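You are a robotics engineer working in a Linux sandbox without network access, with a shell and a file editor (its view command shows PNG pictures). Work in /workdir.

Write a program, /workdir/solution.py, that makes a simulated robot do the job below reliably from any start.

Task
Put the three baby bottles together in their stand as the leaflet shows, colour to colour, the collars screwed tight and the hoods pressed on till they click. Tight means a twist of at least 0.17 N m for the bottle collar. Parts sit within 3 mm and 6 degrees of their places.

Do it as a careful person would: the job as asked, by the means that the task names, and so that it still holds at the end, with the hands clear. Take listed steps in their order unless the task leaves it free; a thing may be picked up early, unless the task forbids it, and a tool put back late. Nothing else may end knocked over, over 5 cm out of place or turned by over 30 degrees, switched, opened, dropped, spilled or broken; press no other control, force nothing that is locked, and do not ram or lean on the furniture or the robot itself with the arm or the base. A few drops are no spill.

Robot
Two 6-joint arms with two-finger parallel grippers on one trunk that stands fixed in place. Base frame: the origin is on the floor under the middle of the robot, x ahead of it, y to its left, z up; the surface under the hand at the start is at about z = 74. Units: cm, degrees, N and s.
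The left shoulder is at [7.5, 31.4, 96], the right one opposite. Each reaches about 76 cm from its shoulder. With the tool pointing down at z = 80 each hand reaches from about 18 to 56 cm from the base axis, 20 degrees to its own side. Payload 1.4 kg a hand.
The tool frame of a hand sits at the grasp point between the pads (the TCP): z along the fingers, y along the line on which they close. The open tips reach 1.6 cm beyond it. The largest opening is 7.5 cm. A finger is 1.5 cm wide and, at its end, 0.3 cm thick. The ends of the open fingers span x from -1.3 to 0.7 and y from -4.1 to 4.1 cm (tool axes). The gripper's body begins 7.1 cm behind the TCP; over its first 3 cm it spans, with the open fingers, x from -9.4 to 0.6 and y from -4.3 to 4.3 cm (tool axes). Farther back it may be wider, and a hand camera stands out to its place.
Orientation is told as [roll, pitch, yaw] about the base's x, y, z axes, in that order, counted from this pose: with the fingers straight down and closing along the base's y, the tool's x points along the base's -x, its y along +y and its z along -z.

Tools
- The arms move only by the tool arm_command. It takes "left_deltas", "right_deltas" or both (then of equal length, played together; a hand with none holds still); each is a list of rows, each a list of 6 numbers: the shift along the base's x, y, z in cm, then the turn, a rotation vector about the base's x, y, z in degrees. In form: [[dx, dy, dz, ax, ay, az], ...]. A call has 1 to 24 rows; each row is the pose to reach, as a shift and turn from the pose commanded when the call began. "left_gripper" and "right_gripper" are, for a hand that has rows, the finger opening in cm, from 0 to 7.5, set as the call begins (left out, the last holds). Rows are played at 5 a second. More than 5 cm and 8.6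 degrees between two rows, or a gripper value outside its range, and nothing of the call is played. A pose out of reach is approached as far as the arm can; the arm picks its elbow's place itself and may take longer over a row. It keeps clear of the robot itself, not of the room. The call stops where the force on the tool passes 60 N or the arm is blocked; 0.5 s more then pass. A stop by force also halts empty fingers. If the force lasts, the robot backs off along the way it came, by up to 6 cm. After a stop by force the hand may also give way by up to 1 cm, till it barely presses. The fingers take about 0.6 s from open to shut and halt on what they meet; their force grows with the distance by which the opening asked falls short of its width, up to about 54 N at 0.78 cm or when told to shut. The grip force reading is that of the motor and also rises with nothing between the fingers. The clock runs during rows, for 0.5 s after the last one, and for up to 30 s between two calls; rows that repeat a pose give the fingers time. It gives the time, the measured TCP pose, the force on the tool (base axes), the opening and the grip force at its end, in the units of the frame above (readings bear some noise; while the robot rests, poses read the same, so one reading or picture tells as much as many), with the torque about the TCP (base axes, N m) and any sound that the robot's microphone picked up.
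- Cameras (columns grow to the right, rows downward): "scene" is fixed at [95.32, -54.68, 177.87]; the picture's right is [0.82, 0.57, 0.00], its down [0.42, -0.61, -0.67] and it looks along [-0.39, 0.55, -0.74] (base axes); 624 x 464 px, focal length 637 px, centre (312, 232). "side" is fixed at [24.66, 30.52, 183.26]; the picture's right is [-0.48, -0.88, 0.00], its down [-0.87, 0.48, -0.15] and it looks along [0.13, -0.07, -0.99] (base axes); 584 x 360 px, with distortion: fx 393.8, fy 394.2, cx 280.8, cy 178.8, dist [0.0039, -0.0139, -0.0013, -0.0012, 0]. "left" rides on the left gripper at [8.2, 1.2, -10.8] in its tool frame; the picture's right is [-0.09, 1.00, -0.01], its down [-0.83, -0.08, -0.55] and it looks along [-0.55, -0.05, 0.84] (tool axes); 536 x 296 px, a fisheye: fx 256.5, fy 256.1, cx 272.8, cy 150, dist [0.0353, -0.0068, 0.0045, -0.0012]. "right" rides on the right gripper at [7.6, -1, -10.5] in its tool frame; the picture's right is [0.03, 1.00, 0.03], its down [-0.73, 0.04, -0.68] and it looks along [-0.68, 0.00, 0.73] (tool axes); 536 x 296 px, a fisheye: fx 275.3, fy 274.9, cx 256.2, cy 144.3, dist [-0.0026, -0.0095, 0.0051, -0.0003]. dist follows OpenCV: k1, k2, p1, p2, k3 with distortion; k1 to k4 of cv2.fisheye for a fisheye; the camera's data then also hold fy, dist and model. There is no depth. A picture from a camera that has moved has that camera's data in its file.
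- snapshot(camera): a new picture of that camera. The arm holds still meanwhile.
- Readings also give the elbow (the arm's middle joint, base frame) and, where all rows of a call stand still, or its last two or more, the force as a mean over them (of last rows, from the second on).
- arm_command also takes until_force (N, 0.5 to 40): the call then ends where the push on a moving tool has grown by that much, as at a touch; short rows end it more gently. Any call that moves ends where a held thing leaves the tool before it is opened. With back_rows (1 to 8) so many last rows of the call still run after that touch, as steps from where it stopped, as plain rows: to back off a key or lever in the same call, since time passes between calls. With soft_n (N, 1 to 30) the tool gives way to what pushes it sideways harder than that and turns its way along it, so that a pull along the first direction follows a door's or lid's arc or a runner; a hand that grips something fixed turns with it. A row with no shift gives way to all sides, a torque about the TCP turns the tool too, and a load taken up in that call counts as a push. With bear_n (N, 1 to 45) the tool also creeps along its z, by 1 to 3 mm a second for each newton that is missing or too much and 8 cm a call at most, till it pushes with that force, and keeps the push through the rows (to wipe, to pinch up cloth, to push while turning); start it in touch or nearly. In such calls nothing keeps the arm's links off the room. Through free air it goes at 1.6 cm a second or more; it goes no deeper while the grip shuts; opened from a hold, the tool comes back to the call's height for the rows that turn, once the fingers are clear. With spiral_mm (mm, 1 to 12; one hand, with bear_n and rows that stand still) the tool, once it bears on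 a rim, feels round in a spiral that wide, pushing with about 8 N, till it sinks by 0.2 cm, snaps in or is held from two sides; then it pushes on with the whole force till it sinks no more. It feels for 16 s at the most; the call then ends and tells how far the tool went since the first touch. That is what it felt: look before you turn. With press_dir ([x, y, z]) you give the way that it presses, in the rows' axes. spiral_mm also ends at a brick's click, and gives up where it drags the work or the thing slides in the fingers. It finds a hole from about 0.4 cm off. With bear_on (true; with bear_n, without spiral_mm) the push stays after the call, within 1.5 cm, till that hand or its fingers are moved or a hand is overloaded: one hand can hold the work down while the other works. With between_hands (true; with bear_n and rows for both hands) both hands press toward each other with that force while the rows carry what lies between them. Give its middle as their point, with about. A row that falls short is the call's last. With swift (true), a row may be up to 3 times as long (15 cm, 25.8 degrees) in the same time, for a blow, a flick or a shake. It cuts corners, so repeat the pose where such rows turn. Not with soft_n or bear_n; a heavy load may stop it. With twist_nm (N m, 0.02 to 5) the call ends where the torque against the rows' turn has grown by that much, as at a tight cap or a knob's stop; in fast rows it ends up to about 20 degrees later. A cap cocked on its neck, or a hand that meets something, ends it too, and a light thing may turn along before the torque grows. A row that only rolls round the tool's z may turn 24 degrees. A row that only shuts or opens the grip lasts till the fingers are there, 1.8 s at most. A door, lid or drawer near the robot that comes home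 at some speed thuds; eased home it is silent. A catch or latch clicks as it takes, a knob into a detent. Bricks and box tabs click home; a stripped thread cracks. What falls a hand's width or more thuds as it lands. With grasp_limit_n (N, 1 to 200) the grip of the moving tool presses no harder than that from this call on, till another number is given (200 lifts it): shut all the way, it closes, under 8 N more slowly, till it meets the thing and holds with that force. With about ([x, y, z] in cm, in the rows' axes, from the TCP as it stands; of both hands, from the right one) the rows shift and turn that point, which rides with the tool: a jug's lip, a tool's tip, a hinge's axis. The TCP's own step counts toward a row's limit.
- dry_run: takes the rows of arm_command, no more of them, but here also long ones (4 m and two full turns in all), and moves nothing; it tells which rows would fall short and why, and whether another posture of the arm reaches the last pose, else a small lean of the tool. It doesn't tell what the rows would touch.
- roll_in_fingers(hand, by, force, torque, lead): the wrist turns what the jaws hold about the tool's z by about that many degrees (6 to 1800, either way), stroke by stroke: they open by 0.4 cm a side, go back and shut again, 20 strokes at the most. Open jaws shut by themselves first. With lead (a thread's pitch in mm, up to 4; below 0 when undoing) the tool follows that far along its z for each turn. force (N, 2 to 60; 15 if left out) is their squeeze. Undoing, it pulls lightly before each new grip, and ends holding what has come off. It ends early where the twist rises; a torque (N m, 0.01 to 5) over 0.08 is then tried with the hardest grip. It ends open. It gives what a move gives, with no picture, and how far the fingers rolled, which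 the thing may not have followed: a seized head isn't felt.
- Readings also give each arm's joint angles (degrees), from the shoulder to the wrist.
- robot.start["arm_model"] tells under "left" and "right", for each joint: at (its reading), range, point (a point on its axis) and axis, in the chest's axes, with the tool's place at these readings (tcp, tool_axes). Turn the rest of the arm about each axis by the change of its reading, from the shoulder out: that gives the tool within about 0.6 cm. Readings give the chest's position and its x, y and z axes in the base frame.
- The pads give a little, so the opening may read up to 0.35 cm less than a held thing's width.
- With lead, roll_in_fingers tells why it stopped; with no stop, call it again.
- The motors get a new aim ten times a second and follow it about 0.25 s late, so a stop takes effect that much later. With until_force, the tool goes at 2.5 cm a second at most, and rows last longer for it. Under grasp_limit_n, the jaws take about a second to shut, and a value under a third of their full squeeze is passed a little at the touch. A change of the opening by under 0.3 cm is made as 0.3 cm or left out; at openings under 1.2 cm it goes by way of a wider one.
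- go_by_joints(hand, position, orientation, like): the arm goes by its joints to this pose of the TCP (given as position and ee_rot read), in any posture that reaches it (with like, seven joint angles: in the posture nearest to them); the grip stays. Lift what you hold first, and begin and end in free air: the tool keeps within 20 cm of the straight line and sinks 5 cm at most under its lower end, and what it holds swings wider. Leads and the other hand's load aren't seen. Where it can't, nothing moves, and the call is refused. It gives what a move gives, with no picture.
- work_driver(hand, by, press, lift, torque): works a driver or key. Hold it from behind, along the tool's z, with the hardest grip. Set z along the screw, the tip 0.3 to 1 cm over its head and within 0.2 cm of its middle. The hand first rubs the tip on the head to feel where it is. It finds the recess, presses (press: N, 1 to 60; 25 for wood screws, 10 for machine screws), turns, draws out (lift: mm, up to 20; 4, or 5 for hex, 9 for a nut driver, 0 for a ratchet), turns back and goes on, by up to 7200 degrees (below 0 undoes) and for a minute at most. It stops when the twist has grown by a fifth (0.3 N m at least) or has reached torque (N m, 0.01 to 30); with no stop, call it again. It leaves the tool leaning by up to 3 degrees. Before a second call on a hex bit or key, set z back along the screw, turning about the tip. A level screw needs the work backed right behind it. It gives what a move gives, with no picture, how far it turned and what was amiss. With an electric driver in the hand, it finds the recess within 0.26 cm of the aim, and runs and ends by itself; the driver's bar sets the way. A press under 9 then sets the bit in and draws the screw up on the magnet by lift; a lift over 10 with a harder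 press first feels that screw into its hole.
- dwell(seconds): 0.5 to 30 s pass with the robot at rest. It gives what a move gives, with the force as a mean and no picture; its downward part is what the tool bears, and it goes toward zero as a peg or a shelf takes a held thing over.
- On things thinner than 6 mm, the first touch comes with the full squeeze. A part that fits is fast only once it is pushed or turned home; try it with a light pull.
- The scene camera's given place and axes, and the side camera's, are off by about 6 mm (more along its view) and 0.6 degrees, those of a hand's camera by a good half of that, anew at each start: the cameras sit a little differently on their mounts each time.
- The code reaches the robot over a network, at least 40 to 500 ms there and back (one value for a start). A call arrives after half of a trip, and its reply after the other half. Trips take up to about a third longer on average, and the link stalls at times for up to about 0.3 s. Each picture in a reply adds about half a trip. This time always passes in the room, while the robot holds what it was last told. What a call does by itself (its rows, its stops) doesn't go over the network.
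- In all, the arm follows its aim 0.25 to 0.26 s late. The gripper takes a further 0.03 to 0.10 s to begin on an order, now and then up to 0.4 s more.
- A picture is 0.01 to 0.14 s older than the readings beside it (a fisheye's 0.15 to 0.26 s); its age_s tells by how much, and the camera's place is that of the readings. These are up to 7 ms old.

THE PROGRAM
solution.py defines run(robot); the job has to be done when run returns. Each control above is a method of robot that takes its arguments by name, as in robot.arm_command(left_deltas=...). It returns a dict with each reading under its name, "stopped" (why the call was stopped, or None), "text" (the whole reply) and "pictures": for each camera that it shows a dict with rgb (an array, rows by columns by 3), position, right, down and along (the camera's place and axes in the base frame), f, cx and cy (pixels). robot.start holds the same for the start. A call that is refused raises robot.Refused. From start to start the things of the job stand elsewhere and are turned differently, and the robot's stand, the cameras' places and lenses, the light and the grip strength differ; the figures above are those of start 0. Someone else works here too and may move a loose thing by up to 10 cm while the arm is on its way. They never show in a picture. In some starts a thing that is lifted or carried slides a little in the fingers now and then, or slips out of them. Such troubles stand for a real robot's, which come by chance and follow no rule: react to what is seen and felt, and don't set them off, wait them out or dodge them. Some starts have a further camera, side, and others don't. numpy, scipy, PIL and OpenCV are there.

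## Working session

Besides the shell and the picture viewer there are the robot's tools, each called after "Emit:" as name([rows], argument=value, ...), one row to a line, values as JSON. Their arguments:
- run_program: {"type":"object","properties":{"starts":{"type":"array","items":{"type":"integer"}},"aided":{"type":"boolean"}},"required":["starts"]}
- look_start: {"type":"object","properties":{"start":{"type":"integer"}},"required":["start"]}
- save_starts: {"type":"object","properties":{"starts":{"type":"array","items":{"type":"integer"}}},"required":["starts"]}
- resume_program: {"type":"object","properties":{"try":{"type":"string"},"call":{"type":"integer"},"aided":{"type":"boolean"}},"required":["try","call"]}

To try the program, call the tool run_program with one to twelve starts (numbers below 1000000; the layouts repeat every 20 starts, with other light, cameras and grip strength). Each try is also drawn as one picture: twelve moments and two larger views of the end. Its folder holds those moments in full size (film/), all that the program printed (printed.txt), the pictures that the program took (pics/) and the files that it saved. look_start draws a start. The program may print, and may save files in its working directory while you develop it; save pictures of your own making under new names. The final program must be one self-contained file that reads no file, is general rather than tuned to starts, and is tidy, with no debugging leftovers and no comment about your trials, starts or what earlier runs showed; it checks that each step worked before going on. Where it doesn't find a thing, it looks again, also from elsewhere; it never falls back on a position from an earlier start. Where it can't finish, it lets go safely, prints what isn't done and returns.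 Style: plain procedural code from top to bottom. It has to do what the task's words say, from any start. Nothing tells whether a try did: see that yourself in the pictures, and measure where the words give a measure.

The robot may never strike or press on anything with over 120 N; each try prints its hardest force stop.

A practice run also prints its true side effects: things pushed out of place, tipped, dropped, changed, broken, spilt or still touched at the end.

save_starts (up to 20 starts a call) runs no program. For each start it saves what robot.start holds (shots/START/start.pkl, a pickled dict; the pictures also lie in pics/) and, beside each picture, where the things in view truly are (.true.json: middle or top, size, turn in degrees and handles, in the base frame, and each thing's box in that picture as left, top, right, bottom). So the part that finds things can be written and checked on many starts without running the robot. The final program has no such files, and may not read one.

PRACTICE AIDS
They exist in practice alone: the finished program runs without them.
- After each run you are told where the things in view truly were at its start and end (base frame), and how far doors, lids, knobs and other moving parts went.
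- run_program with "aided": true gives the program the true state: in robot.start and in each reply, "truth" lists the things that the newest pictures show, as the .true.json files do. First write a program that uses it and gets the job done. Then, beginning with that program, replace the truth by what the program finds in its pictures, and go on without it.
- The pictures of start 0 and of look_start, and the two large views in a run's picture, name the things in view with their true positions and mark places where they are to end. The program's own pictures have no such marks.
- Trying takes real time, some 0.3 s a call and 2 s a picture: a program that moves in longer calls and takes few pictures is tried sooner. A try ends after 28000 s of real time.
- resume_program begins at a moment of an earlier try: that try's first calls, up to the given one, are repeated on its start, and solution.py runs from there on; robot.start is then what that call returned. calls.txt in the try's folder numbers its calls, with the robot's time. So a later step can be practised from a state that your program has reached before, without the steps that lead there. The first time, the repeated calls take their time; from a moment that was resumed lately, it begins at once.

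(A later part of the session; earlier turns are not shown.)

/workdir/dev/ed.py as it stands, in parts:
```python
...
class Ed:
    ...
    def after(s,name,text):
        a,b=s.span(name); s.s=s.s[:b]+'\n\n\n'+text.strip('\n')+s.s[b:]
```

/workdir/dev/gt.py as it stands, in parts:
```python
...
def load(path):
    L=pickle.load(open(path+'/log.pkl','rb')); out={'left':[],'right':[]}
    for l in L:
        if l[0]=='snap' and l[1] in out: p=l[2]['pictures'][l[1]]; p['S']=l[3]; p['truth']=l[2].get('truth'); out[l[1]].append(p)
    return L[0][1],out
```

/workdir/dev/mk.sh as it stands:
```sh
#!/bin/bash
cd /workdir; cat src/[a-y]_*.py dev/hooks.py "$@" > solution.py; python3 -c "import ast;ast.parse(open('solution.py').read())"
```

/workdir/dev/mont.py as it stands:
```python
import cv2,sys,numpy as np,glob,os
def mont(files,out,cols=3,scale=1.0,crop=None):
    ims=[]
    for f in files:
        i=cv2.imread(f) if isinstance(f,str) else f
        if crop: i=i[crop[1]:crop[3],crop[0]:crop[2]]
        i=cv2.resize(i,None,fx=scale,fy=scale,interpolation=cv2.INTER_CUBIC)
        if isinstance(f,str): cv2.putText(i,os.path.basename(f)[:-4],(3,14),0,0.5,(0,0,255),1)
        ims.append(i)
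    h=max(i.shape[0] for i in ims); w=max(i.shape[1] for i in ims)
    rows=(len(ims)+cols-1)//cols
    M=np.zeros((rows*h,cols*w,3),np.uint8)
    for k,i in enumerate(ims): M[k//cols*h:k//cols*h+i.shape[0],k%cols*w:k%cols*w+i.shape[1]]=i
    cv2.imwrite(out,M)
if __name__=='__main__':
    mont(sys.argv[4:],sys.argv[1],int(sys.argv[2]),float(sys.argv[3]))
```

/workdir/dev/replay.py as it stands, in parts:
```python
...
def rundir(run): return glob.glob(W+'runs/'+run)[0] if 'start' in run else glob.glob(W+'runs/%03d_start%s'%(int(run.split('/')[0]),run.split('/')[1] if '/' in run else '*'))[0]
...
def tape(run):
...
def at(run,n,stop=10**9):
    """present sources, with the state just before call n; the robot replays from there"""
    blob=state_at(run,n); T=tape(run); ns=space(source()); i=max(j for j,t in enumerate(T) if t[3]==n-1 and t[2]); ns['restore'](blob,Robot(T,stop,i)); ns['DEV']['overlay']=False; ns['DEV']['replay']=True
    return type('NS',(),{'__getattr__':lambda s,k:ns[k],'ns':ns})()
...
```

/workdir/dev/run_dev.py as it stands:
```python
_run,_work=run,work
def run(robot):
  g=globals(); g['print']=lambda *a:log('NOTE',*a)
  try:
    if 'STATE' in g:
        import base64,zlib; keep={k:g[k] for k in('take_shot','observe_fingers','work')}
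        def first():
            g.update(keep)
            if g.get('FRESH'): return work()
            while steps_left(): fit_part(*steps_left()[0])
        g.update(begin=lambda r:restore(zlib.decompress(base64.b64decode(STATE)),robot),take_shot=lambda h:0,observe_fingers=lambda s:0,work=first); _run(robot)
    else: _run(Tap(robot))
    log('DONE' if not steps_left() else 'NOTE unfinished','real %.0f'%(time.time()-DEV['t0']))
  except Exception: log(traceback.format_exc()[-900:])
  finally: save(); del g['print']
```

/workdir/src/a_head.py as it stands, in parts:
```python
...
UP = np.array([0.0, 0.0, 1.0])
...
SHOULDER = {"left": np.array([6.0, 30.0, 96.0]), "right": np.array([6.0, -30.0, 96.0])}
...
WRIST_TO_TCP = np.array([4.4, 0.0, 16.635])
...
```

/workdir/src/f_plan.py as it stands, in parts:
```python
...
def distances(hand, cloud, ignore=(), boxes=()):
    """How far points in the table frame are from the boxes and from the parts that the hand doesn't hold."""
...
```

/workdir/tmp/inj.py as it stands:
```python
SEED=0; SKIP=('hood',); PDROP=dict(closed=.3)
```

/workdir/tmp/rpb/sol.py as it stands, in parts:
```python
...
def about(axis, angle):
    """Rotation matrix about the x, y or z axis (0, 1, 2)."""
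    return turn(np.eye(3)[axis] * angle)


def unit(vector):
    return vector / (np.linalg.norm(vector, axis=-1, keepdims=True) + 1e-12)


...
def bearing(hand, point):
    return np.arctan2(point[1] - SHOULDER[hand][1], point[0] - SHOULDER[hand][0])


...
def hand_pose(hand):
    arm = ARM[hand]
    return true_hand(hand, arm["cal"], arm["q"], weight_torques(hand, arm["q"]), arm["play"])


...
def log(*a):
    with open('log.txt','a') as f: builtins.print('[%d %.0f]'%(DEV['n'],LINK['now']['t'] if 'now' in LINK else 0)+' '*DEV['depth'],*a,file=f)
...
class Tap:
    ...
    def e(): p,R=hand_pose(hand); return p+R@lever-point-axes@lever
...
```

```bash
cd /workdir && cat dev/lg.sh; cat src/b_kin.py; grep -n "forearm" -B8 runs/040_start11/log.txt | grep -v " look " | cut -c1-220 | head -20;  grep -n "forearm" -B12 runs/040_start14/log.txt | grep -v " look " | cut -c1-220 | head -20
```

```text
#!/bin/bash
# lg.sh RUN/START FROM TO [WIDTH]
awk -v a=$2 -v b=$3 '{n=substr($1,2)+0} n>=a&&n<=b' /workdir/runs/$(printf %03d ${1%/*})_start${1#*/}/log.txt | sed 's/truetilt/tt/g; s/; the commanded pose is now the measured one//; s/  */ /g' | cut -c1-${4:-200}
# ================================================================ geometry

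def turn(vector):
    """Rotation matrix of a rotation vector."""
    return cv2.Rodrigues(np.asarray(vector, float))[0]


def turn_vector(matrix):
    return Rotation.from_matrix(matrix).as_rotvec()


def about(axis, angle):
    """Rotation matrix about the x, y or z axis (0, 1, 2)."""
    return turn(np.eye(3)[axis] * angle)


def unit(vector):
    return vector / (np.linalg.norm(vector, axis=-1, keepdims=True) + 1e-12)


def tool_axes(yaw, pitch):
    """Tool axes with level jaws, the fingers leaning forward by pitch from straight down."""
    return about(2, yaw) @ about(1, -pitch) @ TOOL_DOWN


def bearing(hand, point):
    return np.arctan2(point[1] - SHOULDER[hand][1], point[0] - SHOULDER[hand][0])


# ================================================================ kinematics

def chain(hand, q):
    """Joint places and axes, the TCP and the tool axes in the base frame."""
    swivel = about(2, q[0])
    upper = swivel @ about(1, q[1])
    fore = upper @ about(1, q[2] - np.pi / 2)
    wrist = fore @ about(1, q[3] - np.pi / 2)
    palm = wrist @ about(0, q[4])
    tool = palm @ about(2, q[5]) @ TOOL_DOWN
    links = [SHOULDER[hand], swivel @ [2, 0, 0], upper @ [0, 0, 26.4], fore @ [24.5, 0, 6],
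             wrist @ [0, 0, -7.395], np.zeros(3)]
    places = np.cumsum(links, axis=0)
    axes = np.array([UP, swivel[:, 1], swivel[:, 1], swivel[:, 1], wrist[:, 0], palm[:, 2]])
    return places, axes, places[5] + tool @ WRIST_TO_TCP, tool


def forward(hand, q):
    return chain(hand, q)[2:]


def inverse(hand, point, axes):
    """Joint angles for a pose in the base frame, or None beyond the arm's length."""
    wrist = point - axes @ WRIST_TO_TCP - SHOULDER[hand]
    swivel = np.arctan2(wrist[1], wrist[0])
    m = about(2, -swivel) @ axes @ TOOL_DOWN
    pitch = np.arctan2(m[0, 2], m[2, 2])
    x = np.hypot(wrist[0], wrist[1]) - 2 + 7.395 * np.sin(pitch)
    z = wrist[2] + 7.395 * np.cos(pitch)
    fore = np.hypot(24.5, 6)
    cosine = (x * x + z * z - 26.4 ** 2 - fore ** 2) / (2 * 26.4 * fore)
    if abs(cosine) > 1:
        return None
    bend = np.arccos(cosine)
    shoulder = np.arctan2(x, z) - np.arctan2(fore * np.sin(bend), 26.4 + fore * cosine)
    elbow = bend + np.arctan2(6, 24.5)
    return np.array([swivel, shoulder, elbow, pitch - shoulder - elbow + np.pi,
                     np.arcsin(np.clip(-m[1, 2], -1, 1)), np.arctan2(m[1, 0], m[1, 1])])


def jacobian(hand, q):
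    """Motion of the TCP (metres, radians) per radian of each joint."""
    places, axes, tcp, _ = chain(hand, q)
    return np.vstack([np.cross(axes, tcp - places).T / 100, axes.T])


def weight_torques(hand, q):
    """Roughly what the arm's own weight puts on each joint, in N m."""
    places, axes, _, tool = chain(hand, q)
    centres = np.array([places[0], places[1:3].mean(0), places[2:4].mean(0),
                        0.3 * places[3] + 0.7 * places[4], places[4] + tool @ [0, 0, 2],
                        places[4] + tool @ [1, 0, 8]])
    weights = -0.098 * np.array([0, 1.2, 0.9, 0.45, 0.4, 0.6])[:, None] * UP
    return np.array([axes[j] @ np.cross(centres[j:] - places[j], weights[j:]).sum(0)
                     for j in range(6)])


def joint_errors(cal, torques, play):
    return cal[OFFSET] + cal[SAG] * torques + cal[PLAY] * play + cal[DRIFT]


def true_hand(hand, cal, q, torques, play):
    """The TCP and tool axes in the table frame, for joints that read q."""
    point, axes = forward(hand, q + joint_errors(cal, torques, play))
    lean = turn(cal[BASE][3:])
    return (SHOULDER[hand] + cal[BASE][:3] - TABLE_HEIGHT * UP + lean @ (point - SHOULDER[hand]),
            lean @ axes)


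def hand_pose(hand):
    arm = ARM[hand]
    return true_hand(hand, arm["cal"], arm["q"], weight_torques(hand, arm["q"]), arm["play"])


def joints_for(hand, point, axes, margin=0.03):
    """What the joints must read for a pose in the table frame; None if it is out of reach."""
    cal = ARM[hand]["cal"]
    back = turn(-cal[BASE][3:])
    origin = SHOULDER[hand] + cal[BASE][:3] - TABLE_HEIGHT * UP
    q = inverse(hand, SHOULDER[hand] + back @ (point - origin), back @ axes)
    if q is None:
        return None
    q = q - joint_errors(cal, weight_torques(hand, q), 0.0)
    return q if np.all(q > LOWER + margin) and np.all(q < UPPER - margin) else None


584-[793 1176]  put_down right pbot 
585-[793 1176]   free_spot right pbot grip 115 stance 90 tilt 90 [31.    2.    2.55] yaw 67
588-[799 1186]   -> pbot at [31.23  1.82  2.55] tilt 90.2 err [-0.55  0.06 -0.17] truetilt 94
589-[799 1186]  pick left pbot 1.18 -0.73 
591-[802 1196]   take_hold left pbot 1.18 -0.73 
592:[803 1196]       !! arm_command ['the left forearm leant on something, up to 18 N']
594:[805 1198]       !! arm_command ['the left forearm leant on something, up to 22 N', 'stops so far: 1', 'stopped in row 2 (left hand): the arm was blocked (forearm on something outside); the commanded pose is now the 
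595-[806 1200]       !! go_by_joints ['stops so far: 1']
596-[807 1201]       !! go_by_joints ['stops so far: 1']
597:[807 1202]    TROUBLE stopped in row 2 (left hand): the arm was blocked (forearm on something outside); the commanded pose is now the measured one pbot at [31.28  1.94  2.54] tilt 90.4 err [-0.5   0.18 -0.2 ] truetil
598:[807 1202] NOTE Trying again: stopped in row 2 (left hand): the arm was blocked (forearm on something outside); the commanded pose is now the measured one.
--
662-[849 1259]  -> gcol:1.0 ycol:0.9 pcol:0.7 ghoo:0.4 yhoo:0.8 phoo:0.7 ttea:0.9 ttea:1.0 ttea:0.9 gbot:1.0 ybot:0.9 pbot:0.7 gven:1.0 yven:0.9 pven:0.6 tsta:1.0
663-[849 1259] fit_part bottle pink real 1815 cpu 113
664-[849 1259]  pick left pbot 1.20 -0.66 
665-[850 1259]      !! arm_command ['stops so far: 1']
666-[851 1266]      !! arm_command ['stops so far: 1']
668-[852 1270]   take_hold left pbot 1.20 -0.66 
669:[853 1270]       !! arm_command ['the left forearm leant on something, up to 13 N', 'stops so far: 1']
671:[855 1272]       !! arm_command ['the left forearm leant on something, up to 13 N', 'stops so far: 1']
394-[490 690]    -> gbot at [37.3  33.15  2.48] tilt 90.2 err [ 1.38  0.13 -0.05] truetilt 90 inhand [ 6.92 -0.01 -2.06] 112.4 left tcp [44.47 33.72  3.18] F [0.0, 0.0, 0.6] M [0.0, 0.05, 0.02] w 4.86 g 14.2
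396-[492 691]   -> gbot at [37.05 33.1   6.5 ] tilt 90.9 err [1.34 0.08 0.  ] truetilt 91 inhand [ 6.92 -0.01 -2.06] 112.4
397-[492 691]  put_down left gbot 
398-[492 691]   free_spot left gbot grip 112 stance 90 tilt 90 [31.   34.    2.55] yaw -51
401-[498 702]   -> gbot at [30.8  34.13  2.55] tilt 90.1 err [1.32 0.28 0.04] truetilt 90
402-[498 702]  pick left gbot -0.89 -0.52 
404-[500 706]   take_hold left gbot -0.89 -0.52 
405:[501 706]       !! arm_command ['the left forearm leant on something, up to 10 N']
407:[503 708]       !! arm_command ['the left forearm leant on something, up to 12 N']
408:[504 709]       !! arm_command ['the left forearm leant on something, up to 12 N']
409:[505 710]       !! arm_command ['the left forearm leant on something, up to 12 N']
410:[506 711]       !! arm_command ['the left forearm leant on something, up to 12 N']
411:[507 712]       !! arm_command ['the left forearm leant on something, up to 12 N']
412:[508 713]       !! arm_command ['the left forearm leant on something, up to 12 N']
413:[509 714]       !! arm_command ['the left forearm leant on something, up to 12 N']
414:[510 715]       !! arm_command ['the left forearm leant on something, up to 12 N']
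415:[511 716]       !! arm_command ['the left forearm leant on something, up to 12 N']
416:[512 717]       !! arm_command ['the left forearm leant on something, up to 12 N']
417:[513 718]       !! arm_command ['the left forearm leant on something, up to 12 N']
418:[514 719]       !! arm_command ['the left forearm leant on something, up to 12 N']
```

```bash
cd /workdir && grep -l "leant on" runs/*/log.txt runs/*/calls.txt 2>/dev/null | tr '\n' ' '; grep -h -o "the [a-z]* [a-z ]* leant on [a-z]*" runs/*/log.txt | sort | uniq -c; ls runs/040_start11/film | head -20; python3 -c "
import pickle;T=pickle.load(open('runs/040_start11/tape.pkl','rb'));print(T[0][2]['arm_model']['left'])"
```

```text
runs/040_start11/log.txt runs/040_start12/log.txt runs/040_start14/log.txt      57 the left forearm leant on something
00_0s.png
01_33s.png
02_108s.png
03_152s.png
04_236s.png
05_334s.png
06_512s.png
07_713s.png
08_885s.png
09_1035s.png
10_1292s.png
11_1517s.png
{'at': [-33.19, 5.6, 0.0, 94.68, 79.83, 91.2, -32.93], 'range': [[-148.0, 173.0], [-88.0, 118.0], [0.0, 0.0], [2.0, 175.0], [-88.0, 88.0], [2.0, 178.0], [-118.0, 118.0]], 'point': [[6.0, 30.0, -4.09], [7.68, 31.09, 0.0], [7.68, 31.09, 0.0], [9.83, 32.5, 26.27], [30.9, 46.28, 27.81], [34.19, 48.44, 20.4], [30.84, 46.34, 16.88]], 'axis': [[0.0, 0.0, -1.0], [-0.5474, 0.8369, 0.0], [0.0, 0.0, 0.0], [-0.5474, 0.8369, 0.0], [-0.5474, 0.8369, 0.0], [0.8369, 0.5474, -0.0017], [0.0129, -0.0165, 0.9998]], 'slides': [False, False, False, False, False, False, False], 'tcp': [26.27, 46.53, 3.84], 'tool_axes': [[-0.9999, -0.0047, 0.0128], [-0.0045, 0.9999, 0.0166], [-0.0129, 0.0165, -0.9998]]}
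```

View /workdir/runs/040_start11/film.png

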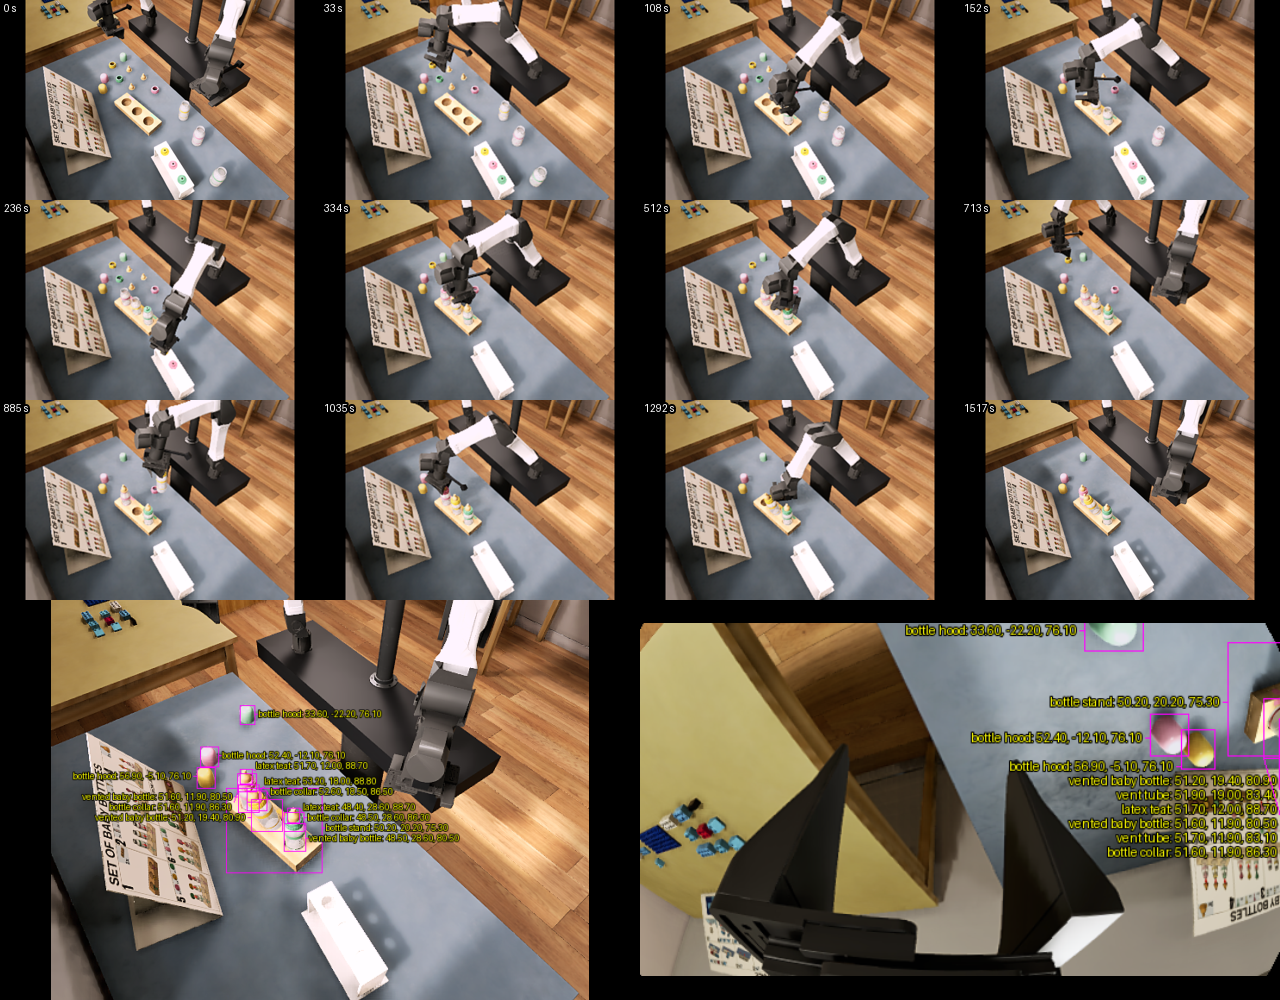

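```bash
cd /workdir && export OMP_NUM_THREADS=1 && grep -n "leant" runs/040_start12/log.txt | head -3 | cut -c1-120; cat > tmp/t6.py <<'E'
import sys,time; sys.path.insert(0,'/workdir/dev')
from replay import *
import re
for run in ('40/11','40/12','40/14'):
  N=[int(x) for x in re.findall(r'\[(\d+) \d+\] +!! arm_command \[.the left forearm',open(rundir(run)+'/log.txt').read())]
  N=[n for k,n in enumerate(N) if k==0 or n-N[k-1]>10]
  for n in N:
    s=at(run,n+1); p,A=s.hand_pose('left'); c=p-A@s.WRIST_TO_TCP; side=s.about(2,s.bearing('left',c))[:,1]; ah=s.unit(np.cross(A[:,2],side)); F=np.array([ah,side,np.cross(ah,side)])
    print(run,n,'wrist',c,'ahead',ah)
    for L in (6,7,8,9,10,11):
        print('  ',L,[round(float(s.distances('left',c+np.array([[x,r*np.cos(a),r*np.sin(a)] for x in np.arange(L,0,-1) for r in (0,R/2,R) for a in np.arange(0,6.3,.3)])@F).min()),1) for R in (2.9,3.5)],end='')
    print()
E
python3 tmp/t6.py; python3 -c "
import cv2,glob,numpy as np
I=[cv2.imread('runs/040_start11/film/'+f) for f in ('01_33s.png','09_1035s.png','10_1292s.png')];print(I[0].shape)
h,w=I[0].shape[:2]
cv2.imwrite('tmp/m.jpg',np.hstack([cv2.resize(i[int(h*a):int(h*a)+h//2,int(w*b):int(w*b)+w//3],None,fx=2,fy=2,interpolation=cv2.INTER_CUBIC) for i,a,b in zip(I,(0,.12,.12),(.17,.22,.3))]))"
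```

```text
753:[828 1127]       !! arm_command ['the left forearm leant on something, up to 5 N']
754:[829 1128]       !! arm_command ['the left forearm leant on something, up to 4 N']
755:[830 1129]       !! arm_command ['the left forearm leant on something, up to 5 N']
40/11 803 wrist [41.72 23.9  16.49] ahead [ 0.98 -0.17 -0.05]
   6 [-0.0, -0.3]   7 [-0.4, -0.8]   8 [-0.9, -1.0]   9 [-0.9, -1.0]   10 [-0.9, -1.0]   11 [-0.9, -1.0]
40/11 853 wrist [40.79 23.26 16.46] ahead [ 0.98 -0.19  0.01]
   6 [0.5, 0.4]   7 [-0.1, -0.6]   8 [-0.5, -0.7]   9 [-0.8, -0.7]   10 [-0.8, -0.7]   11 [-0.8, -0.7]
40/11 916 wrist [40.62 21.57 14.52] ahead [ 0.97 -0.24 -0.11]
   6 [0.3, 0.4]   7 [-0.6, -0.5]   8 [-1.0, -1.0]   9 [-1.8, -1.7]   10 [-1.8, -1.7]   11 [-1.8, -1.7]
DIVERGED at 821 arm_command snapshot
40/12 828 wrist [35.4  28.14 20.58] ahead [ 1.   -0.06  0.04]
   6 [9.0, 8.7]   7 [8.7, 8.4]   8 [8.7, 8.2]   9 [8.3, 8.1]   10 [8.3, 8.1]   11 [8.3, 8.1]
40/14 501 wrist [44.34 17.59 17.77] ahead [ 0.89 -0.29 -0.34]
   6 [0.8, 0.2]   7 [0.3, 0.2]   8 [-0.4, -0.4]   9 [-0.8, -0.8]   10 [-0.8, -1.2]   11 [-0.8, -1.2]
(400, 640, 3)
```

View /workdir/tmp/m.jpg

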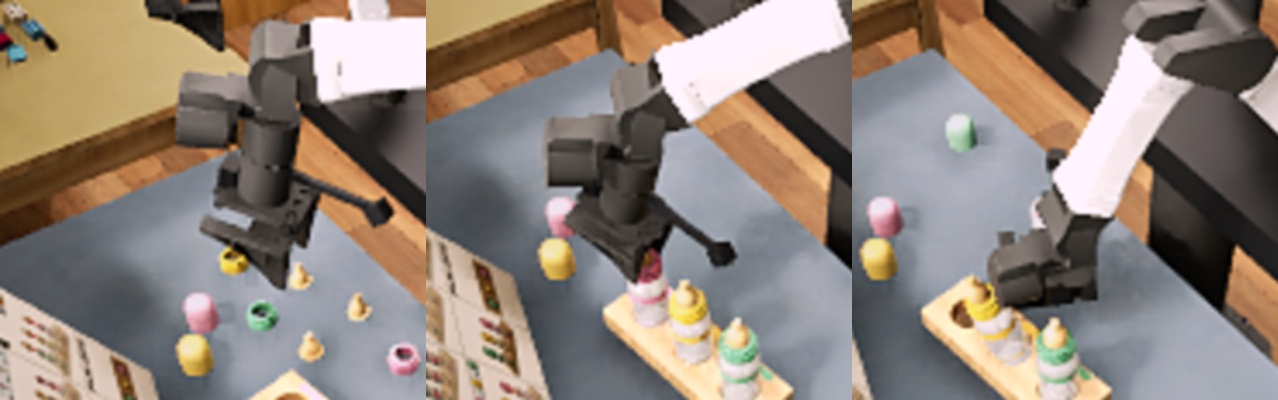

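```bash
cd /workdir && export OMP_NUM_THREADS=1 && python3 - <<'E'
import sys; sys.path.insert(0,'/workdir/dev'); from ed import Ed
with Ed('f_plan') as e:
    e.after('load_points','''def wrist_points(hand, point, axes):
    """Points all over the wrist's motor, which stands out ahead of a hand at this pose, in the table frame."""
    centre = point - axes @ WRIST_TO_TCP
    side = unit(np.cross(UP, centre - SHOULDER[hand]))
    ahead = unit(np.cross(axes[:, 2], side))
    return centre + WRIST_MOTOR @ [ahead, side, np.cross(ahead, side)]
''')
    e.rep('''"""For each pose, the least gap around points that ride on the hand.''','''"""For each pose, the least gap around the wrist and around points that ride on the hand.''')
    e.rep('''    return np.minimum(distances(hand, cloud, ignore, boxes)''','''    cloud = np.hstack([cloud, [wrist_points(hand, *pose) for pose in poses]])
    return np.minimum(distances(hand, cloud, ignore, boxes)''')
with Ed('a_head') as e:
    e.rep('''# Opposite corners of the beam''','''WRIST_MOTOR = np.array([[ahead, 3 * np.cos(angle), 3 * np.sin(angle)]
                        for ahead in np.linspace(-2.5, 9.5, 7) for angle in np.radians(range(0, 360, 45))])
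# Opposite corners of the beam''')
E
cat dev/fake.py | head -60
```

```text
# kinematic stand-in: checks planning offline on a saved start (no pictures)
import sys,os,pickle,json,numpy as np
os.makedirs('/workdir/tmp/fake',exist_ok=True)
def go(s):
    os.chdir('/workdir'); ns={'__name__':'sol'}; exec(compile(open('solution.py').read(),'/workdir/solution.py','exec'),ns); Rot=ns['Rotation']
    S=pickle.load(open(f'shots/{s}/start.pkl','rb')); T=[]
    import glob
    L=[json.load(open(f))['things'] for f in glob.glob(f'shots/{s}/pics/*.true.json')]; T=[t for t in max(L,key=lambda l:sum(t['name'] in ns['KIND'] for t in l))]
    for l in L: T+=[t for t in l if not any(t.get('centre')==u.get('centre') for u in T)]
    S['truth']=T; os.chdir('tmp/fake')
    if os.path.exists('log.txt'): os.remove('log.txt')
    now={k:v for k,v in S.items() if k not in('pictures','truth')}; now['text']='t:'; now['stopped']=None
    class R:
        start=S; Refused=type('Refused',(Exception,),{})
        def arm_command(s,**k):
            now.pop('heard',None)
            for h in ('left','right'):
                if h+'_deltas' in k:
                    rows=np.array(k[h+'_deltas']); assert len(rows)<=24; A=np.vstack([np.zeros(6),rows]); Rs=Rot.from_rotvec(A[:,3:],degrees=True)
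                    assert np.linalg.norm(np.diff(A[:,:3],axis=0),axis=1).max()<5 and np.degrees((Rs[1:]*Rs[:-1].inv()).magnitude()).max()<8.6
                    now[h+'_position']=list(np.array(now[h+'_position'])+rows[-1,:3]); now[h+'_ee_rot']=list((Rs[-1]*Rot.from_euler('xyz',now[h+'_ee_rot'],degrees=True)).as_euler('xyz',degrees=True)); now['t']+=len(rows)*.2+.7
                    if h+'_gripper' in k:
                        g=k[h+'_gripper']
                        if g==0:
                            p=ns['hand_pose'](h)[0]; th=min([t for t in ns['THINGS'] if t['kind']!='stand'],key=lambda t:np.linalg.norm(ns['world_pose'](t)[0]+[0,0,ns['GRIP'][t['kind']][0]+1.6]-p)); g=ns['GRIP'][th['kind']][1]
                        now[h+'_gripper_width']=g
            now['left_moment']=[0,0,.6]
            if abs(now['left_gripper_width']-2)<.01 and ns['hand_pose']('left')[0][2]<18.5: now['heard']='snap'
            return dict(now)
        def dwell(s,**k): return dict(now)
    def _look(h,shot=None):
        for t in ns['THINGS']:
            t['seen']=True; t['match']=1
            if t['kind']=='stand': ns['BOXES']['stand']=(t['at'],t['axes'],ns['STAND_SIZE']*[-1,-1,0],ns['STAND_SIZE'])
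    def find_all():
        if ns['the_stand']()['shown']: return
        ns['survey']()
        for t in T:
            k=ns['KIND'].get(t['name'])
            if k:
                th=[x for x in ns['THINGS'] if x['kind']==k and not x['shown']][0]
                ns['put_thing'](th,np.r_[t['centre'][:2],10.05 if k=='vent' else 0],ns['about'](2,np.radians(t['yaw'])) if k=='stand' else np.eye(3),[.1]*6); th['holes']=dict(zip(ns['COLOURS'],(-8.5,0,8.5)))
        ns['find_lost']([]); _look('left')
    ns['find_all']=find_all; ns['settle']=lambda h,p,R,*a:ns['go'](h,p,R)
    ns['look']=_look; ns['take_shot']=lambda h:None; ns['observe_fingers']=lambda s:None; ns['DEAD_BAND']=ns['DEAD_BAND']*0; ns['checkpoint']=ns['save']=lambda:None
    bd=ns['bearing_down']; ns['bearing_down']=lambda h,q,f: bd(h,q,f) if now['left_gripper_width']==2 else q
    ns['run'](R()); os.rename('log.txt',f'log{s}.txt'); L=open(f'log{s}.txt').read().split('\n')
    print(s,' '.join('%s%s:%.0f'%(l.split()[3][0].upper(),l.split()[4],np.degrees(float(l.split()[6]))) for l in L if ' pick ' in l)); print('   ',[l[:90] for l in L if 'TROUBLE' in l or 'tight way' in l][:3],L[-2] if 'DONE' in L[-2] or 'unfin' in L[-2] else '\n'.join(L[-9:]))
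for s in sys.argv[1:]: go(int(s))
```

```bash
cd /workdir && export OMP_NUM_THREADS=1 && bash dev/mk.sh dev/run_dev.py && (python3 dev/fake.py 0 1 2 3 4 5 6 7 8 9 10 11 12 13 14 15 16 17 18 19 2>&1 | sed 's/L\([gypt]\)\(bot\|ven\)[^ ]* //g' | cut -c1-230) 
```

```text
0 Lttea:10 Lttea:10 Lttea:30 Lgcol:10 Lycol:14 Lpcol:22 Rghoo:22 Lghoo:10 Lyhoo:38 Lphoo:10
    [] [473 851] DONE real 21
1 Lttea:10 Lttea:10 Lttea:14 Lgcol:18 Lycol:22 Lpcol:10 Lghoo:14 Lyhoo:34 Lphoo:30
    [] [466 836] DONE real 30
2 Lttea:10 Lttea:14 Lttea:22 Lgcol:22 Lycol:10 Rpcol:10 Lpcol:10 Lghoo:38 Ryhoo:10 Lyhoo:10 Lphoo:26
    [] [511 911] DONE real 33
3 Lttea:22 Lttea:10 Lttea:22 Lgcol:10 Rycol:10 Lycol:10 Lpcol:14 Lghoo:38 Lyhoo:34 Lphoo:34
    ['[199 361]   NOTE tight way right -0.38 tighten', '[307 551]   NOTE tight way right -0.37 tighten'] [486 872] DONE real 31
4 Lttea:14 Lttea:10 Lttea:10 Rgcol:10 Lgcol:10 Lycol:18 Lpcol:10 Rghoo:10 Lghoo:10 Lyhoo:10 Lphoo:26
    [] [484 869] DONE real 24
5 Lttea:10 Lttea:10 Lttea:10 Rgcol:10 Lgcol:10 Lycol:22 Lpcol:22 Rghoo:30 Lghoo:10 Lyhoo:14 Lphoo:38
    [] [497 898] DONE real 35
6 Lttea:14 Lttea:22 Lttea:30 Lgcol:18 Lycol:10 Rpcol:10 Lpcol:10 Rghoo:10 Lghoo:18 Lyhoo:10 Lphoo:22
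    [] [507 893] DONE real 24
7 Lttea:10 Lttea:10 Lttea:10 Rgcol:10 Lgcol:10 Lycol:18 Lpcol:14 Lghoo:10 Lyhoo:38 Lphoo:34
    [] [464 829] DONE real 21
Traceback (most recent call last):
  File "/workdir/dev/fake.py", line 49, in <module>
    for s in sys.argv[1:]: go(int(s))
                           ~~^^^^^^^^
  File "/workdir/dev/fake.py", line 6, in go
    S=pickle.load(open(f'shots/{s}/start.pkl','rb')); T=[]
                  ~~~~^^^^^^^^^^^^^^^^^^^^^^^^^^^^^
FileNotFoundError: [Errno 2] No such file or directory: 'shots/8/start.pkl'
```

```bash
cd /workdir && ls shots; cp tmp/fake/log3.txt tmp/log3_new.txt
```

```text
0
1
10
11
12
13
14
15
16
17
18
19
2
20
21
22
23
28
3
4
5
6
7
9
```

Emit:
save_starts(starts=[8,9,10,11,12,13,14,15,16,17,18,19])

```text
start 8: the simulator could not run this start; take another
shots/9: start.pkl, pics/000_scene.true.json, pics/000_right.true.json, pics/000_left.true.json, pics/000_side.true.json
shots/10: start.pkl, pics/000_scene.true.json, pics/000_right.true.json, pics/000_left.true.json, pics/000_side.true.json
shots/11: start.pkl, pics/000_scene.true.json, pics/000_right.true.json, pics/000_left.true.json, pics/000_side.true.json
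shots/12: start.pkl, pics/000_scene.true.json, pics/000_right.true.json, pics/000_left.true.json, pics/000_side.true.json
shots/13: start.pkl, pics/000_scene.true.json, pics/000_right.true.json, pics/000_left.true.json, pics/000_side.true.json
shots/14: start.pkl, pics/000_scene.true.json, pics/000_right.true.json, pics/000_left.true.json, pics/000_side.true.json
shots/15: start.pkl, pics/000_scene.true.json, pics/000_right.true.json, pics/000_left.true.json, pics/000_side.true.json
shots/16: start.pkl, pics/000_scene.true.json, pics/000_right.true.json, pics/000_left.true.json, pics/000_side.true.json
shots/17: start.pkl, pics/000_scene.true.json, pics/000_right.true.json, pics/000_left.true.json, pics/000_side.true.json
shots/18: start.pkl, pics/000_scene.true.json, pics/000_right.true.json, pics/000_left.true.json, pics/000_side.true.json
shots/19: start.pkl, pics/000_scene.true.json, pics/000_right.true.json, pics/000_left.true.json, pics/000_side.true.json
```

```bash
cd /workdir && export OMP_NUM_THREADS=1 && (python3 dev/fake.py 28 9 10 11 12 13 14 15 16 17 18 19 2>&1 | sed 's/L\([gypt]\)\(bot\|ven\)[^ ]* //g' | cut -c1-200); echo "SEED=1; SKIP=(); PDROP=dict(teat=.35,hood=.5,collar=.3)" > tmp/inj.py; bash dev/mk.sh tmp/inj.py dev/inject.py dev/run_dev.py
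```

```text
28 Lttea:10 Lttea:10 Lttea:26 Lgcol:14 Lycol:10 Rpcol:10 Lpcol:10 Lghoo:10 Ryhoo:30 Lyhoo:10 Lphoo:30
    [] [483 860] DONE real 22
9 Lttea:22 Lttea:26 Rttea:18 Lttea:10 Lgcol:10 Lycol:18 Rpcol:10 Lpcol:10 Lghoo:18 Lyhoo:10 Lphoo:10
    [] [481 862] DONE real 34
10 Lttea:10 Lttea:10 Lttea:10 Rgcol:10 Lgcol:10 Lycol:10 Lpcol:10 Lghoo:26 Lyhoo:22 Rphoo:26 Lphoo:10
    ['[224 408]   NOTE tight way right -0.44 park', '[320 573]   NOTE tight way right -0.44 park'] [496 888] DONE real 36
11 Lttea:10 Lttea:10 Lttea:18 Lgcol:18 Rycol:10 Lycol:10 Lpcol:22 Lghoo:34 Lyhoo:38 Lphoo:38
    [] [490 864] DONE real 20
12 Lttea:14 Lttea:22 Lttea:22 Rgcol:10 Lgcol:18 Lycol:22 Lpcol:10 Rghoo:26 Lghoo:18 Lyhoo:10 Lphoo:26
    [] [495 889] DONE real 30
13 Lttea:10 Lttea:10 Lttea:30 Lgcol:22 Lycol:10 Rpcol:10 Lpcol:14 Lghoo:26 Lyhoo:10 Rphoo:22 Lphoo:14
    [] [491 876] DONE real 22
14 Lttea:26 Lttea:14 Rttea:10 Lttea:10 Lgcol:26 Lycol:18 Lpcol:18 Rghoo:34 Lghoo:30 Lyhoo:22 Lphoo:34
    [] [495 886] DONE real 22
15 Lttea:10 Lttea:18 Rttea:10 Lttea:14 Lgcol:18 Rycol:10 Lycol:10 Lpcol:14 Rghoo:10 Lghoo:10 Lyhoo:34 Lphoo:18
    [] [516 915] DONE real 26
16 Lttea:10 Lttea:10 Lttea:10 Lgcol:14 Lycol:10 Rpcol:10 Lpcol:10 Lghoo:18 Ryhoo:14 Lyhoo:10 Lphoo:34
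    [] [490 872] DONE real 24
17 Lttea:14 Lttea:10 Lttea:26 Lgcol:22 Rycol:10 Lycol:10 Lpcol:10 Rghoo:10 Lghoo:10 Lyhoo:38 Lphoo:34
    [] [504 899] DONE real 34
18 Lttea:10 Lttea:10 Lttea:18 Rgcol:6 Lgcol:10 Lycol:18 Lpcol:10 Lghoo:14 Lyhoo:38 Rphoo:10 Lphoo:10
    [] [487 877] DONE real 22
19 Lghoo:22 Lttea:10 Lttea:10 Lttea:18 Lgcol:18 Rycol:10 Lycol:10 Lpcol:10 Lghoo:10 Lyhoo:14 Lphoo:38
    [] [504 889] DONE real 23
```

Emit:
run_program(starts=[15,16,17,18], aided=true)

```text
start 15: the program ran to its end; ended at 1420 s after 1020 calls; force stops 0; side effects: none; picture: runs/042_start15/film.png
truly, at the start (base frame, cm): bottle stand middle [47.8, 18.1, 75.6], turned -86.0 degrees; vented baby bottle middle [28.0, 56.2, 80.0], turned -110.0 degrees; vent tube middle [43.3, 46.1, 80.4], turned 122.0 degrees; latex teat middle [33.2, -5.3, 75.8], turned -99.0 degrees; vented baby bottle middle [27.5, 35.2, 80.0], turned -106.0 degrees; vent tube middle [46.2, 51.9, 80.4], turned -175.0 degrees; latex teat middle [53.4, -13.7, 75.8], turned -67.0 degrees; vented baby bottle middle [30.3, 47.5, 80.0], turned -29.0 degrees; vent tube middle [49.1, 57.7, 80.4], turned 127.0 degrees; latex teat middle [32.2, -15.4, 75.8], turned -132.0 degrees; bottle collar middle [41.2, -10.8, 75.0], turned -65.0 degrees; bottle hood middle [51.1, -20.8, 76.4], turned -87.0 degrees; bottle collar middle [39.8, -24.0, 75.0], turned -71.0 degrees; bottle hood middle [55.9, -4.9, 76.4], turned -70.0 degrees; bottle collar middle [31.5, 8.7, 75.0], turned -119.0 degrees; bottle hood middle [32.1, 0.2, 76.4], turned -88.0 degrees
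truly, at the end (base frame, cm): bottle stand middle [47.8, 18.2, 75.6], turned -86.0 degrees; vented baby bottle middle [47.1, 26.6, 80.8], turned -135.0 degrees; vent tube middle [47.1, 26.6, 83.4], turned 125.0 degrees; latex teat middle [47.2, 26.6, 89.0], turned -9.0 degrees; vented baby bottle middle [47.9, 18.2, 80.8], turned -145.0 degrees; vent tube middle [47.9, 18.1, 83.4], turned 145.0 degrees; latex teat middle [48.4, 9.8, 89.0], turned -43.0 degrees; vented baby bottle middle [48.3, 9.7, 80.8], turned -128.0 degrees; vent tube middle [48.3, 9.7, 83.4], turned 49.0 degrees; latex teat middle [47.9, 18.1, 89.0], turned -143.0 degrees; bottle collar middle [47.1, 26.6, 86.6], turned 178.0 degrees; bottle hood middle [47.1, 26.6, 89.3], turned 30.0 degrees; bottle collar middle [47.9, 18.2, 86.6], turned -171.0 degrees; bottle hood middle [47.9, 18.2, 89.3], turned -37.0 degrees; bottle collar middle [48.3, 9.7, 86.6], turned 47.0 degrees; bottle hood middle [48.3, 9.7, 89.3], turned -64.0 degrees

start 16: the program ran to its end; ended at 753 s after 519 calls; force stops 0; side effects: none; picture: runs/042_start16/film.png
truly, at the start (base frame, cm): bottle stand middle [46.4, 23.0, 76.1], turned -109.0 degrees; vented baby bottle middle [24.4, 55.3, 80.5], turned -80.0 degrees; vent tube middle [49.0, 50.4, 80.9], turned -130.0 degrees; latex teat middle [30.4, 5.6, 76.3], turned -89.0 degrees; vented baby bottle middle [25.5, 64.6, 80.5], turned -105.0 degrees; vent tube middle [48.4, 56.9, 80.9], turned -45.0 degrees; latex teat middle [29.1, 0.5, 76.3], turned -96.0 degrees; vented baby bottle middle [25.7, 39.1, 80.5], turned -40.0 degrees; vent tube middle [47.9, 63.3, 80.9], turned 147.0 degrees; latex teat middle [30.0, -7.7, 76.3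], turned -90.0 degrees; bottle collar middle [41.5, -6.5, 75.5], turned -81.0 degrees; bottle hood middle [52.4, 6.2, 76.9], turned -80.0 degrees; bottle collar middle [37.5, 0.0, 75.5], turned -126.0 degrees; bottle hood middle [55.4, -15.0, 76.9], turned -110.0 degrees; bottle collar middle [46.2, -14.4, 75.5], turned -87.0 degrees; bottle hood middle [56.4, -3.2, 76.9], turned -42.0 degrees
truly, at the end (base frame, cm): bottle stand middle [46.4, 23.0, 76.1], turned -109.0 degrees; vented baby bottle middle [49.2, 31.1, 81.3], turned -133.0 degrees; vent tube middle [49.1, 31.1, 83.9], turned -162.0 degrees; latex teat middle [48.7, 27.4, 78.9], turned 31.0 degrees; vented baby bottle middle [46.5, 23.0, 81.3], turned -175.0 degrees; vent tube middle [46.4, 23.0, 83.9], turned -88.0 degrees; latex teat middle [29.1, 0.5, 76.3], turned -96.0 degrees; vented baby bottle middle [43.7, 14.9, 81.3], turned -101.0 degrees; vent tube middle [43.6, 15.0, 83.9], turned 86.0 degrees; latex teat middle [30.0, -7.7, 76.3], turned -90.0 degrees; bottle collar middle [41.5, -6.5, 75.5], turned -81.0 degrees; bottle hood middle [52.4, 6.2, 76.9], turned -80.0 degrees; bottle collar middle [37.5, 0.0, 75.5], turned -126.0 degrees; bottle hood middle [55.4, -15.0, 76.9], turned -110.0 degrees; bottle collar middle [46.2, -14.4, 75.5], turned -87.0 degrees; bottle hood middle [56.4, -3.2, 76.9], turned -42.0 degrees

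start 17: the program ran to its end; ended at 1431 s after 1064 calls; force stops 0; side effects: none; picture: runs/042_start17/film.png
truly, at the start (base frame, cm): bottle stand middle [43.9, 12.5, 74.9], turned -116.0 degrees; vented baby bottle middle [31.1, 33.5, 79.3], turned -102.0 degrees; vent tube middle [65.4, 49.6, 79.6], turned 106.0 degrees; latex teat middle [29.7, 4.6, 75.1], turned -115.0 degrees; vented baby bottle middle [35.6, 46.3, 79.3], turned -81.0 degrees; vent tube middle [59.9, 37.8, 79.6], turned 163.0 degrees; latex teat middle [28.1, -10.7, 75.1], turned -67.0 degrees; vented baby bottle middle [51.5, 53.9, 79.3], turned -83.0 degrees; vent tube middle [62.6, 43.7, 79.6], turned -103.0 degrees; latex teat middle [26.7, -22.9, 75.1], turned -107.0 degrees; bottle collar middle [37.3, -14.1, 74.2], turned -67.0 degrees; bottle hood middle [55.0, -19.4, 75.6], turned -58.0 degrees; bottle collar middle [33.5, -22.3, 74.2], turned -98.0 degrees; bottle hood middle [47.1, -15.7, 75.6], turned -101.0 degrees; bottle collar middle [38.4, -7.7, 74.2], turned -103.0 degrees; bottle hood middle [51.2, -7.3, 75.6], turned -104.0 degrees
truly, at the end (base frame, cm): bottle stand middle [43.9, 12.5, 74.9], turned -116.0 degrees; vented baby bottle middle [47.6, 20.1, 80.1], turned -89.0 degrees; vent tube middle [47.5, 20.2, 82.6], turned 113.0 degrees; latex teat middle [31.7, 46.3, 74.3], turned 147.0 degrees; vented baby bottle middle [43.9, 12.6, 80.1], turned -80.0 degrees; vent tube middle [43.9, 12.6, 82.6], turned -171.0 degrees; latex teat middle [44.0, 12.6, 88.3], turned 29.0 degrees; vented baby bottle middle [40.2, 4.9, 80.1], turned -117.0 degrees; vent tube middle [40.1, 4.9, 82.6], turned -117.0 degrees; latex teat middle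 [40.1, 4.9, 88.3], turned -50.0 degrees; bottle collar middle [47.6, 20.1, 85.8], turned 141.0 degrees; bottle hood middle [47.6, 20.1, 88.5], turned 5.0 degrees; bottle collar middle [43.9, 12.6, 85.8], turned -170.0 degrees; bottle hood middle [43.9, 12.6, 88.5], turned -78.0 degrees; bottle collar middle [40.2, 4.9, 85.8], turned 110.0 degrees; bottle hood middle [39.0, 5.3, 88.6], turned -49.0 degrees

start 18: the program ran to its end; ended at 1430 s after 918 calls; force stops 0; side effects: none; picture: runs/042_start18/film.png
truly, at the start (base frame, cm): bottle stand middle [43.2, 26.5, 76.6], turned -81.0 degrees; vented baby bottle middle [30.4, 53.9, 81.0], turned -102.0 degrees; vent tube middle [60.7, 44.3, 81.3], turned 3.0 degrees; latex teat middle [31.0, 15.6, 76.8], turned -96.0 degrees; vented baby bottle middle [44.5, 55.1, 81.0], turned -118.0 degrees; vent tube middle [60.2, 50.8, 81.3], turned -161.0 degrees; latex teat middle [27.6, -3.2, 76.8], turned -91.0 degrees; vented baby bottle middle [26.5, 40.6, 81.0], turned -72.0 degrees; vent tube middle [61.2, 37.9, 81.3], turned 170.0 degrees; latex teat middle [35.4, -13.3, 76.8], turned -62.0 degrees; bottle collar middle [45.5, -14.9, 75.9], turned -79.0 degrees; bottle hood middle [52.7, 8.4, 77.3], turned -51.0 degrees; bottle collar middle [42.6, -9.0, 75.9], turned -60.0 degrees; bottle hood middle [65.8, 6.7, 77.3], turned -110.0 degrees; bottle collar middle [40.1, 4.8, 75.9], turned -60.0 degrees; bottle hood middle [51.6, -15.8, 77.3], turned -103.0 degrees
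truly, at the end (base frame, cm): bottle stand middle [43.1, 26.5, 76.6], turned -81.0 degrees; vented baby bottle middle [41.9, 34.9, 81.8], turned -136.0 degrees; vent tube middle [42.0, 35.0, 84.3], turned -5.0 degrees; latex teat middle [42.0, 35.0, 90.0], turned -68.0 degrees; vented baby bottle middle [43.1, 26.5, 81.8], turned -110.0 degrees; vent tube middle [43.1, 26.5, 84.3], turned -158.0 degrees; latex teat middle [43.1, 26.5, 90.0], turned -8.0 degrees; vented baby bottle middle [44.4, 18.1, 81.8], turned -60.0 degrees; vent tube middle [44.5, 18.2, 84.3], turned -143.0 degrees; bottle collar middle [41.9, 34.9, 87.6], turned -128.0 degrees; bottle hood middle [41.9, 34.9, 90.3], turned -28.0 degrees; bottle collar middle [43.1, 26.5, 87.6], turned -166.0 degrees; bottle hood middle [61.6, 14.9, 77.2], turned -71.0 degrees; bottle collar middle [44.4, 18.1, 87.6], turned -141.0 degrees; bottle hood middle [44.4, 18.1, 90.3], turned -77.0 degrees; drying stand middle [60.6, 44.3, 79.9], turned -86.0 degrees
```

```bash
cd /workdir && bash dev/rec.sh 42 140
```

```text
== 042_start15
* 223 left teat ttea at [47.2 12.5 17.0]
228 pick left ttea -0.27 0.17
235 SLID False 0.4->0.4 [0. 0. 0.] 0.0 ttea at [47.7 18.6 13.2] tilt 0.2 err [0.5 -8. 0.0] tt 0 inhand [0.1 0. 2.1] 10.0
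235 ! the tan teat is not in the jaws.
277 -> ttea at [41. 15.7 0.0] tilt 0.0 err [-0.1 0.4 0.0] tt 0 [4.1, 2.6, 1.2]
277 pick left ttea 0.14 0.52
299 check_seated ttea yellow
* 471 right collar ycol at [38.4 -20.5 2.9]
515 -> ycol at [38.2 -20.5 0. ] tilt 0.0 err [0.1 0.4 -0.0] tt 0 [5.4, 5.1, 1.7]
515 pick right ycol 0.29 0.17
525 free_spot right ycol grip 11 stance 0 tilt 0 [29. -12. 0.] yaw 38
531 pick left ycol -1.07 0.17
689 check_seated ybot yellow
* 700 left collar pcol at [31.4 8.9 14.9]
741 -> pcol at [31.5 9. 0. ] tilt 0.0 err [0.1 0.4 -0.0] tt 0 [4.9, 4.8, 2.9]
741 pick left pcol -0.95 0.24
860 check_seated pbot pink
* 873 right hood ghoo at [39.3 -10.4 3.4]
917 -> ghoo at [37.2 -6.2 4.8 ] tilt 180.0 err [0.3 0.3 -0.1] tt 180 [4.3, 2.5, 2.5]
917 pick right ghoo -0.66 -0.73
926 free_spot right ghoo grip 139 stance 103 tilt 103 [29. 18. 2.9] yaw 64
933 pick left ghoo 1.15 -0.73
942 free_spot left ghoo grip 60 stance 0 tilt 8 [33. 16. 0.3] yaw -27
942 ! the left hand has no clear way.
959 pick left yhoo -0.60 0.59
983 check_seated yhoo yellow
1020 DONE real 1882
== 042_start16
146 ! the jaws did not shut on the green vent.
* 274 left teat ttea at [46.7 23.5 17.9]
318 -> NOT FOUND [1.3, 1.3, 0.9]
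358 -> ttea at [50.1 26.5 5.0] tilt 111.0 err [0.1 0.2 -0.0] tt 111 [1.6, 1.3, 1.1]
358 NOTE GIVE UP ('teat', 'green')
358 ! the tan teat is out of reach.
398 ! the tan teat is out of reach.
438 NOTE GIVE UP ('teat', 'yellow')
438 ! the tan teat is out of reach.
478 ! the tan teat is out of reach.
518 NOTE GIVE UP ('teat', 'pink')
518 ! the tan teat is out of reach.
519 DONE real 778
== 042_start17
* 319 left collar gcol at [47.3 20.7 20.5]
321 pick left gcol -0.23 0.17
328 SLID False 0.5->0.5 [0. 0. 0.] 0.0 gcol at [47.9 19.9 12.1] tilt 0.6 err [0.1 -0.1 -0.7] tt 13 inhand [-0.1 -0.0 2.0] 9.5
330 SLID False 0.4->0.4 [0. 0. 0.] 0.0 gcol at [47.7 20. 15.1] tilt 0.7 err [0.1 -0.0 -0.8 ] tt 13 inhand [-0.1 -0.0 2.0] 9.5
330 free_spot left gcol grip 9 stance 0 tilt 0 [35. 24. 0.] yaw -12
332 SLID True 0.4->0.7 [0.0 0.0 -0.6] -10.3 gcol at [34.9 23.8 3.2] tilt 10.6 err [0.0 -0.1 -0.1] tt 13 inhand [-0.1 -0.0 1.4] -0.9
336 pick left gcol -0.22 0.17
445 check_seated gbot green
* 782 left hood ghoo at [30.8 -5.7 14.4]
823 -> ghoo at [30.5 -5. 0. ] tilt 0.0 err [-0.1 0.2 0.0] tt 0 [3.5, 1.7, 1.1]
823 pick left ghoo -0.96 0.17
851 -> STUCK ghoo at [47.4 20.1 13.8] tilt 0.1 err [-0.2 0.0 0.0] tt 2 inhand [0.2 -0.0 3.0] 10.9 over 0.8 off [0.0 -0.0]
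867 check_seated ghoo green
* 932 left hood phoo at [39.0 5.0 19.3]
934 pick left phoo -0.63 0.17
941 SLID False 0.3->0.3 [0. 0. 0.] 0.0 phoo at [39.8 5. 13.3] tilt 0.1 err [0.7 -0.5 0.2] tt 23 inhand [0.3 0. 2.9] 10.2
941 ! the pink hood is not in the jaws.
983 -> NOT FOUND [1.3, 0.7, 0.5]
1063 NOTE GIVE UP ('hood', 'pink')
1063 ! the pink hood cannot be found.
1064 DONE real 1757
== 042_start18
* 533 left collar pcol at [39.7 5.0 14.2]
574 -> pcol at [39.7 5. 0. ] tilt 0.0 err [-0.2 0.1 0.0] tt 0 [5.0, 4.2, 2.0]
574 pick left pcol -0.64 0.17
693 check_seated pbot pink
* 728 left hood yhoo at [55.8 14.1 19.9]
769 -> yhoo at [59.6 14.9 2.9] tilt 103.0 err [0.3 0.5 0.0] tt 103 [3.2, 1.5, 1.4]
769 NOTE GIVE UP ('hood', 'yellow')
769 ! the yellow hood is out of reach.
809 pick left phoo -0.79 0.66
* 825 left hood phoo at [47.1 6.4 19.7]
866 -> phoo at [45.3 1.9 2.9] tilt 103.0 err [-0.2 0.1 0.0] tt 103 [4.0, 2.3, 2.2]
866 pick left phoo 6.05 0.87
876 free_spot left phoo grip -53 stance -0 tilt -8 [33. 12. 0.3] yaw -94
882 pick left phoo -0.59 0.17
918 DONE real 1815
```

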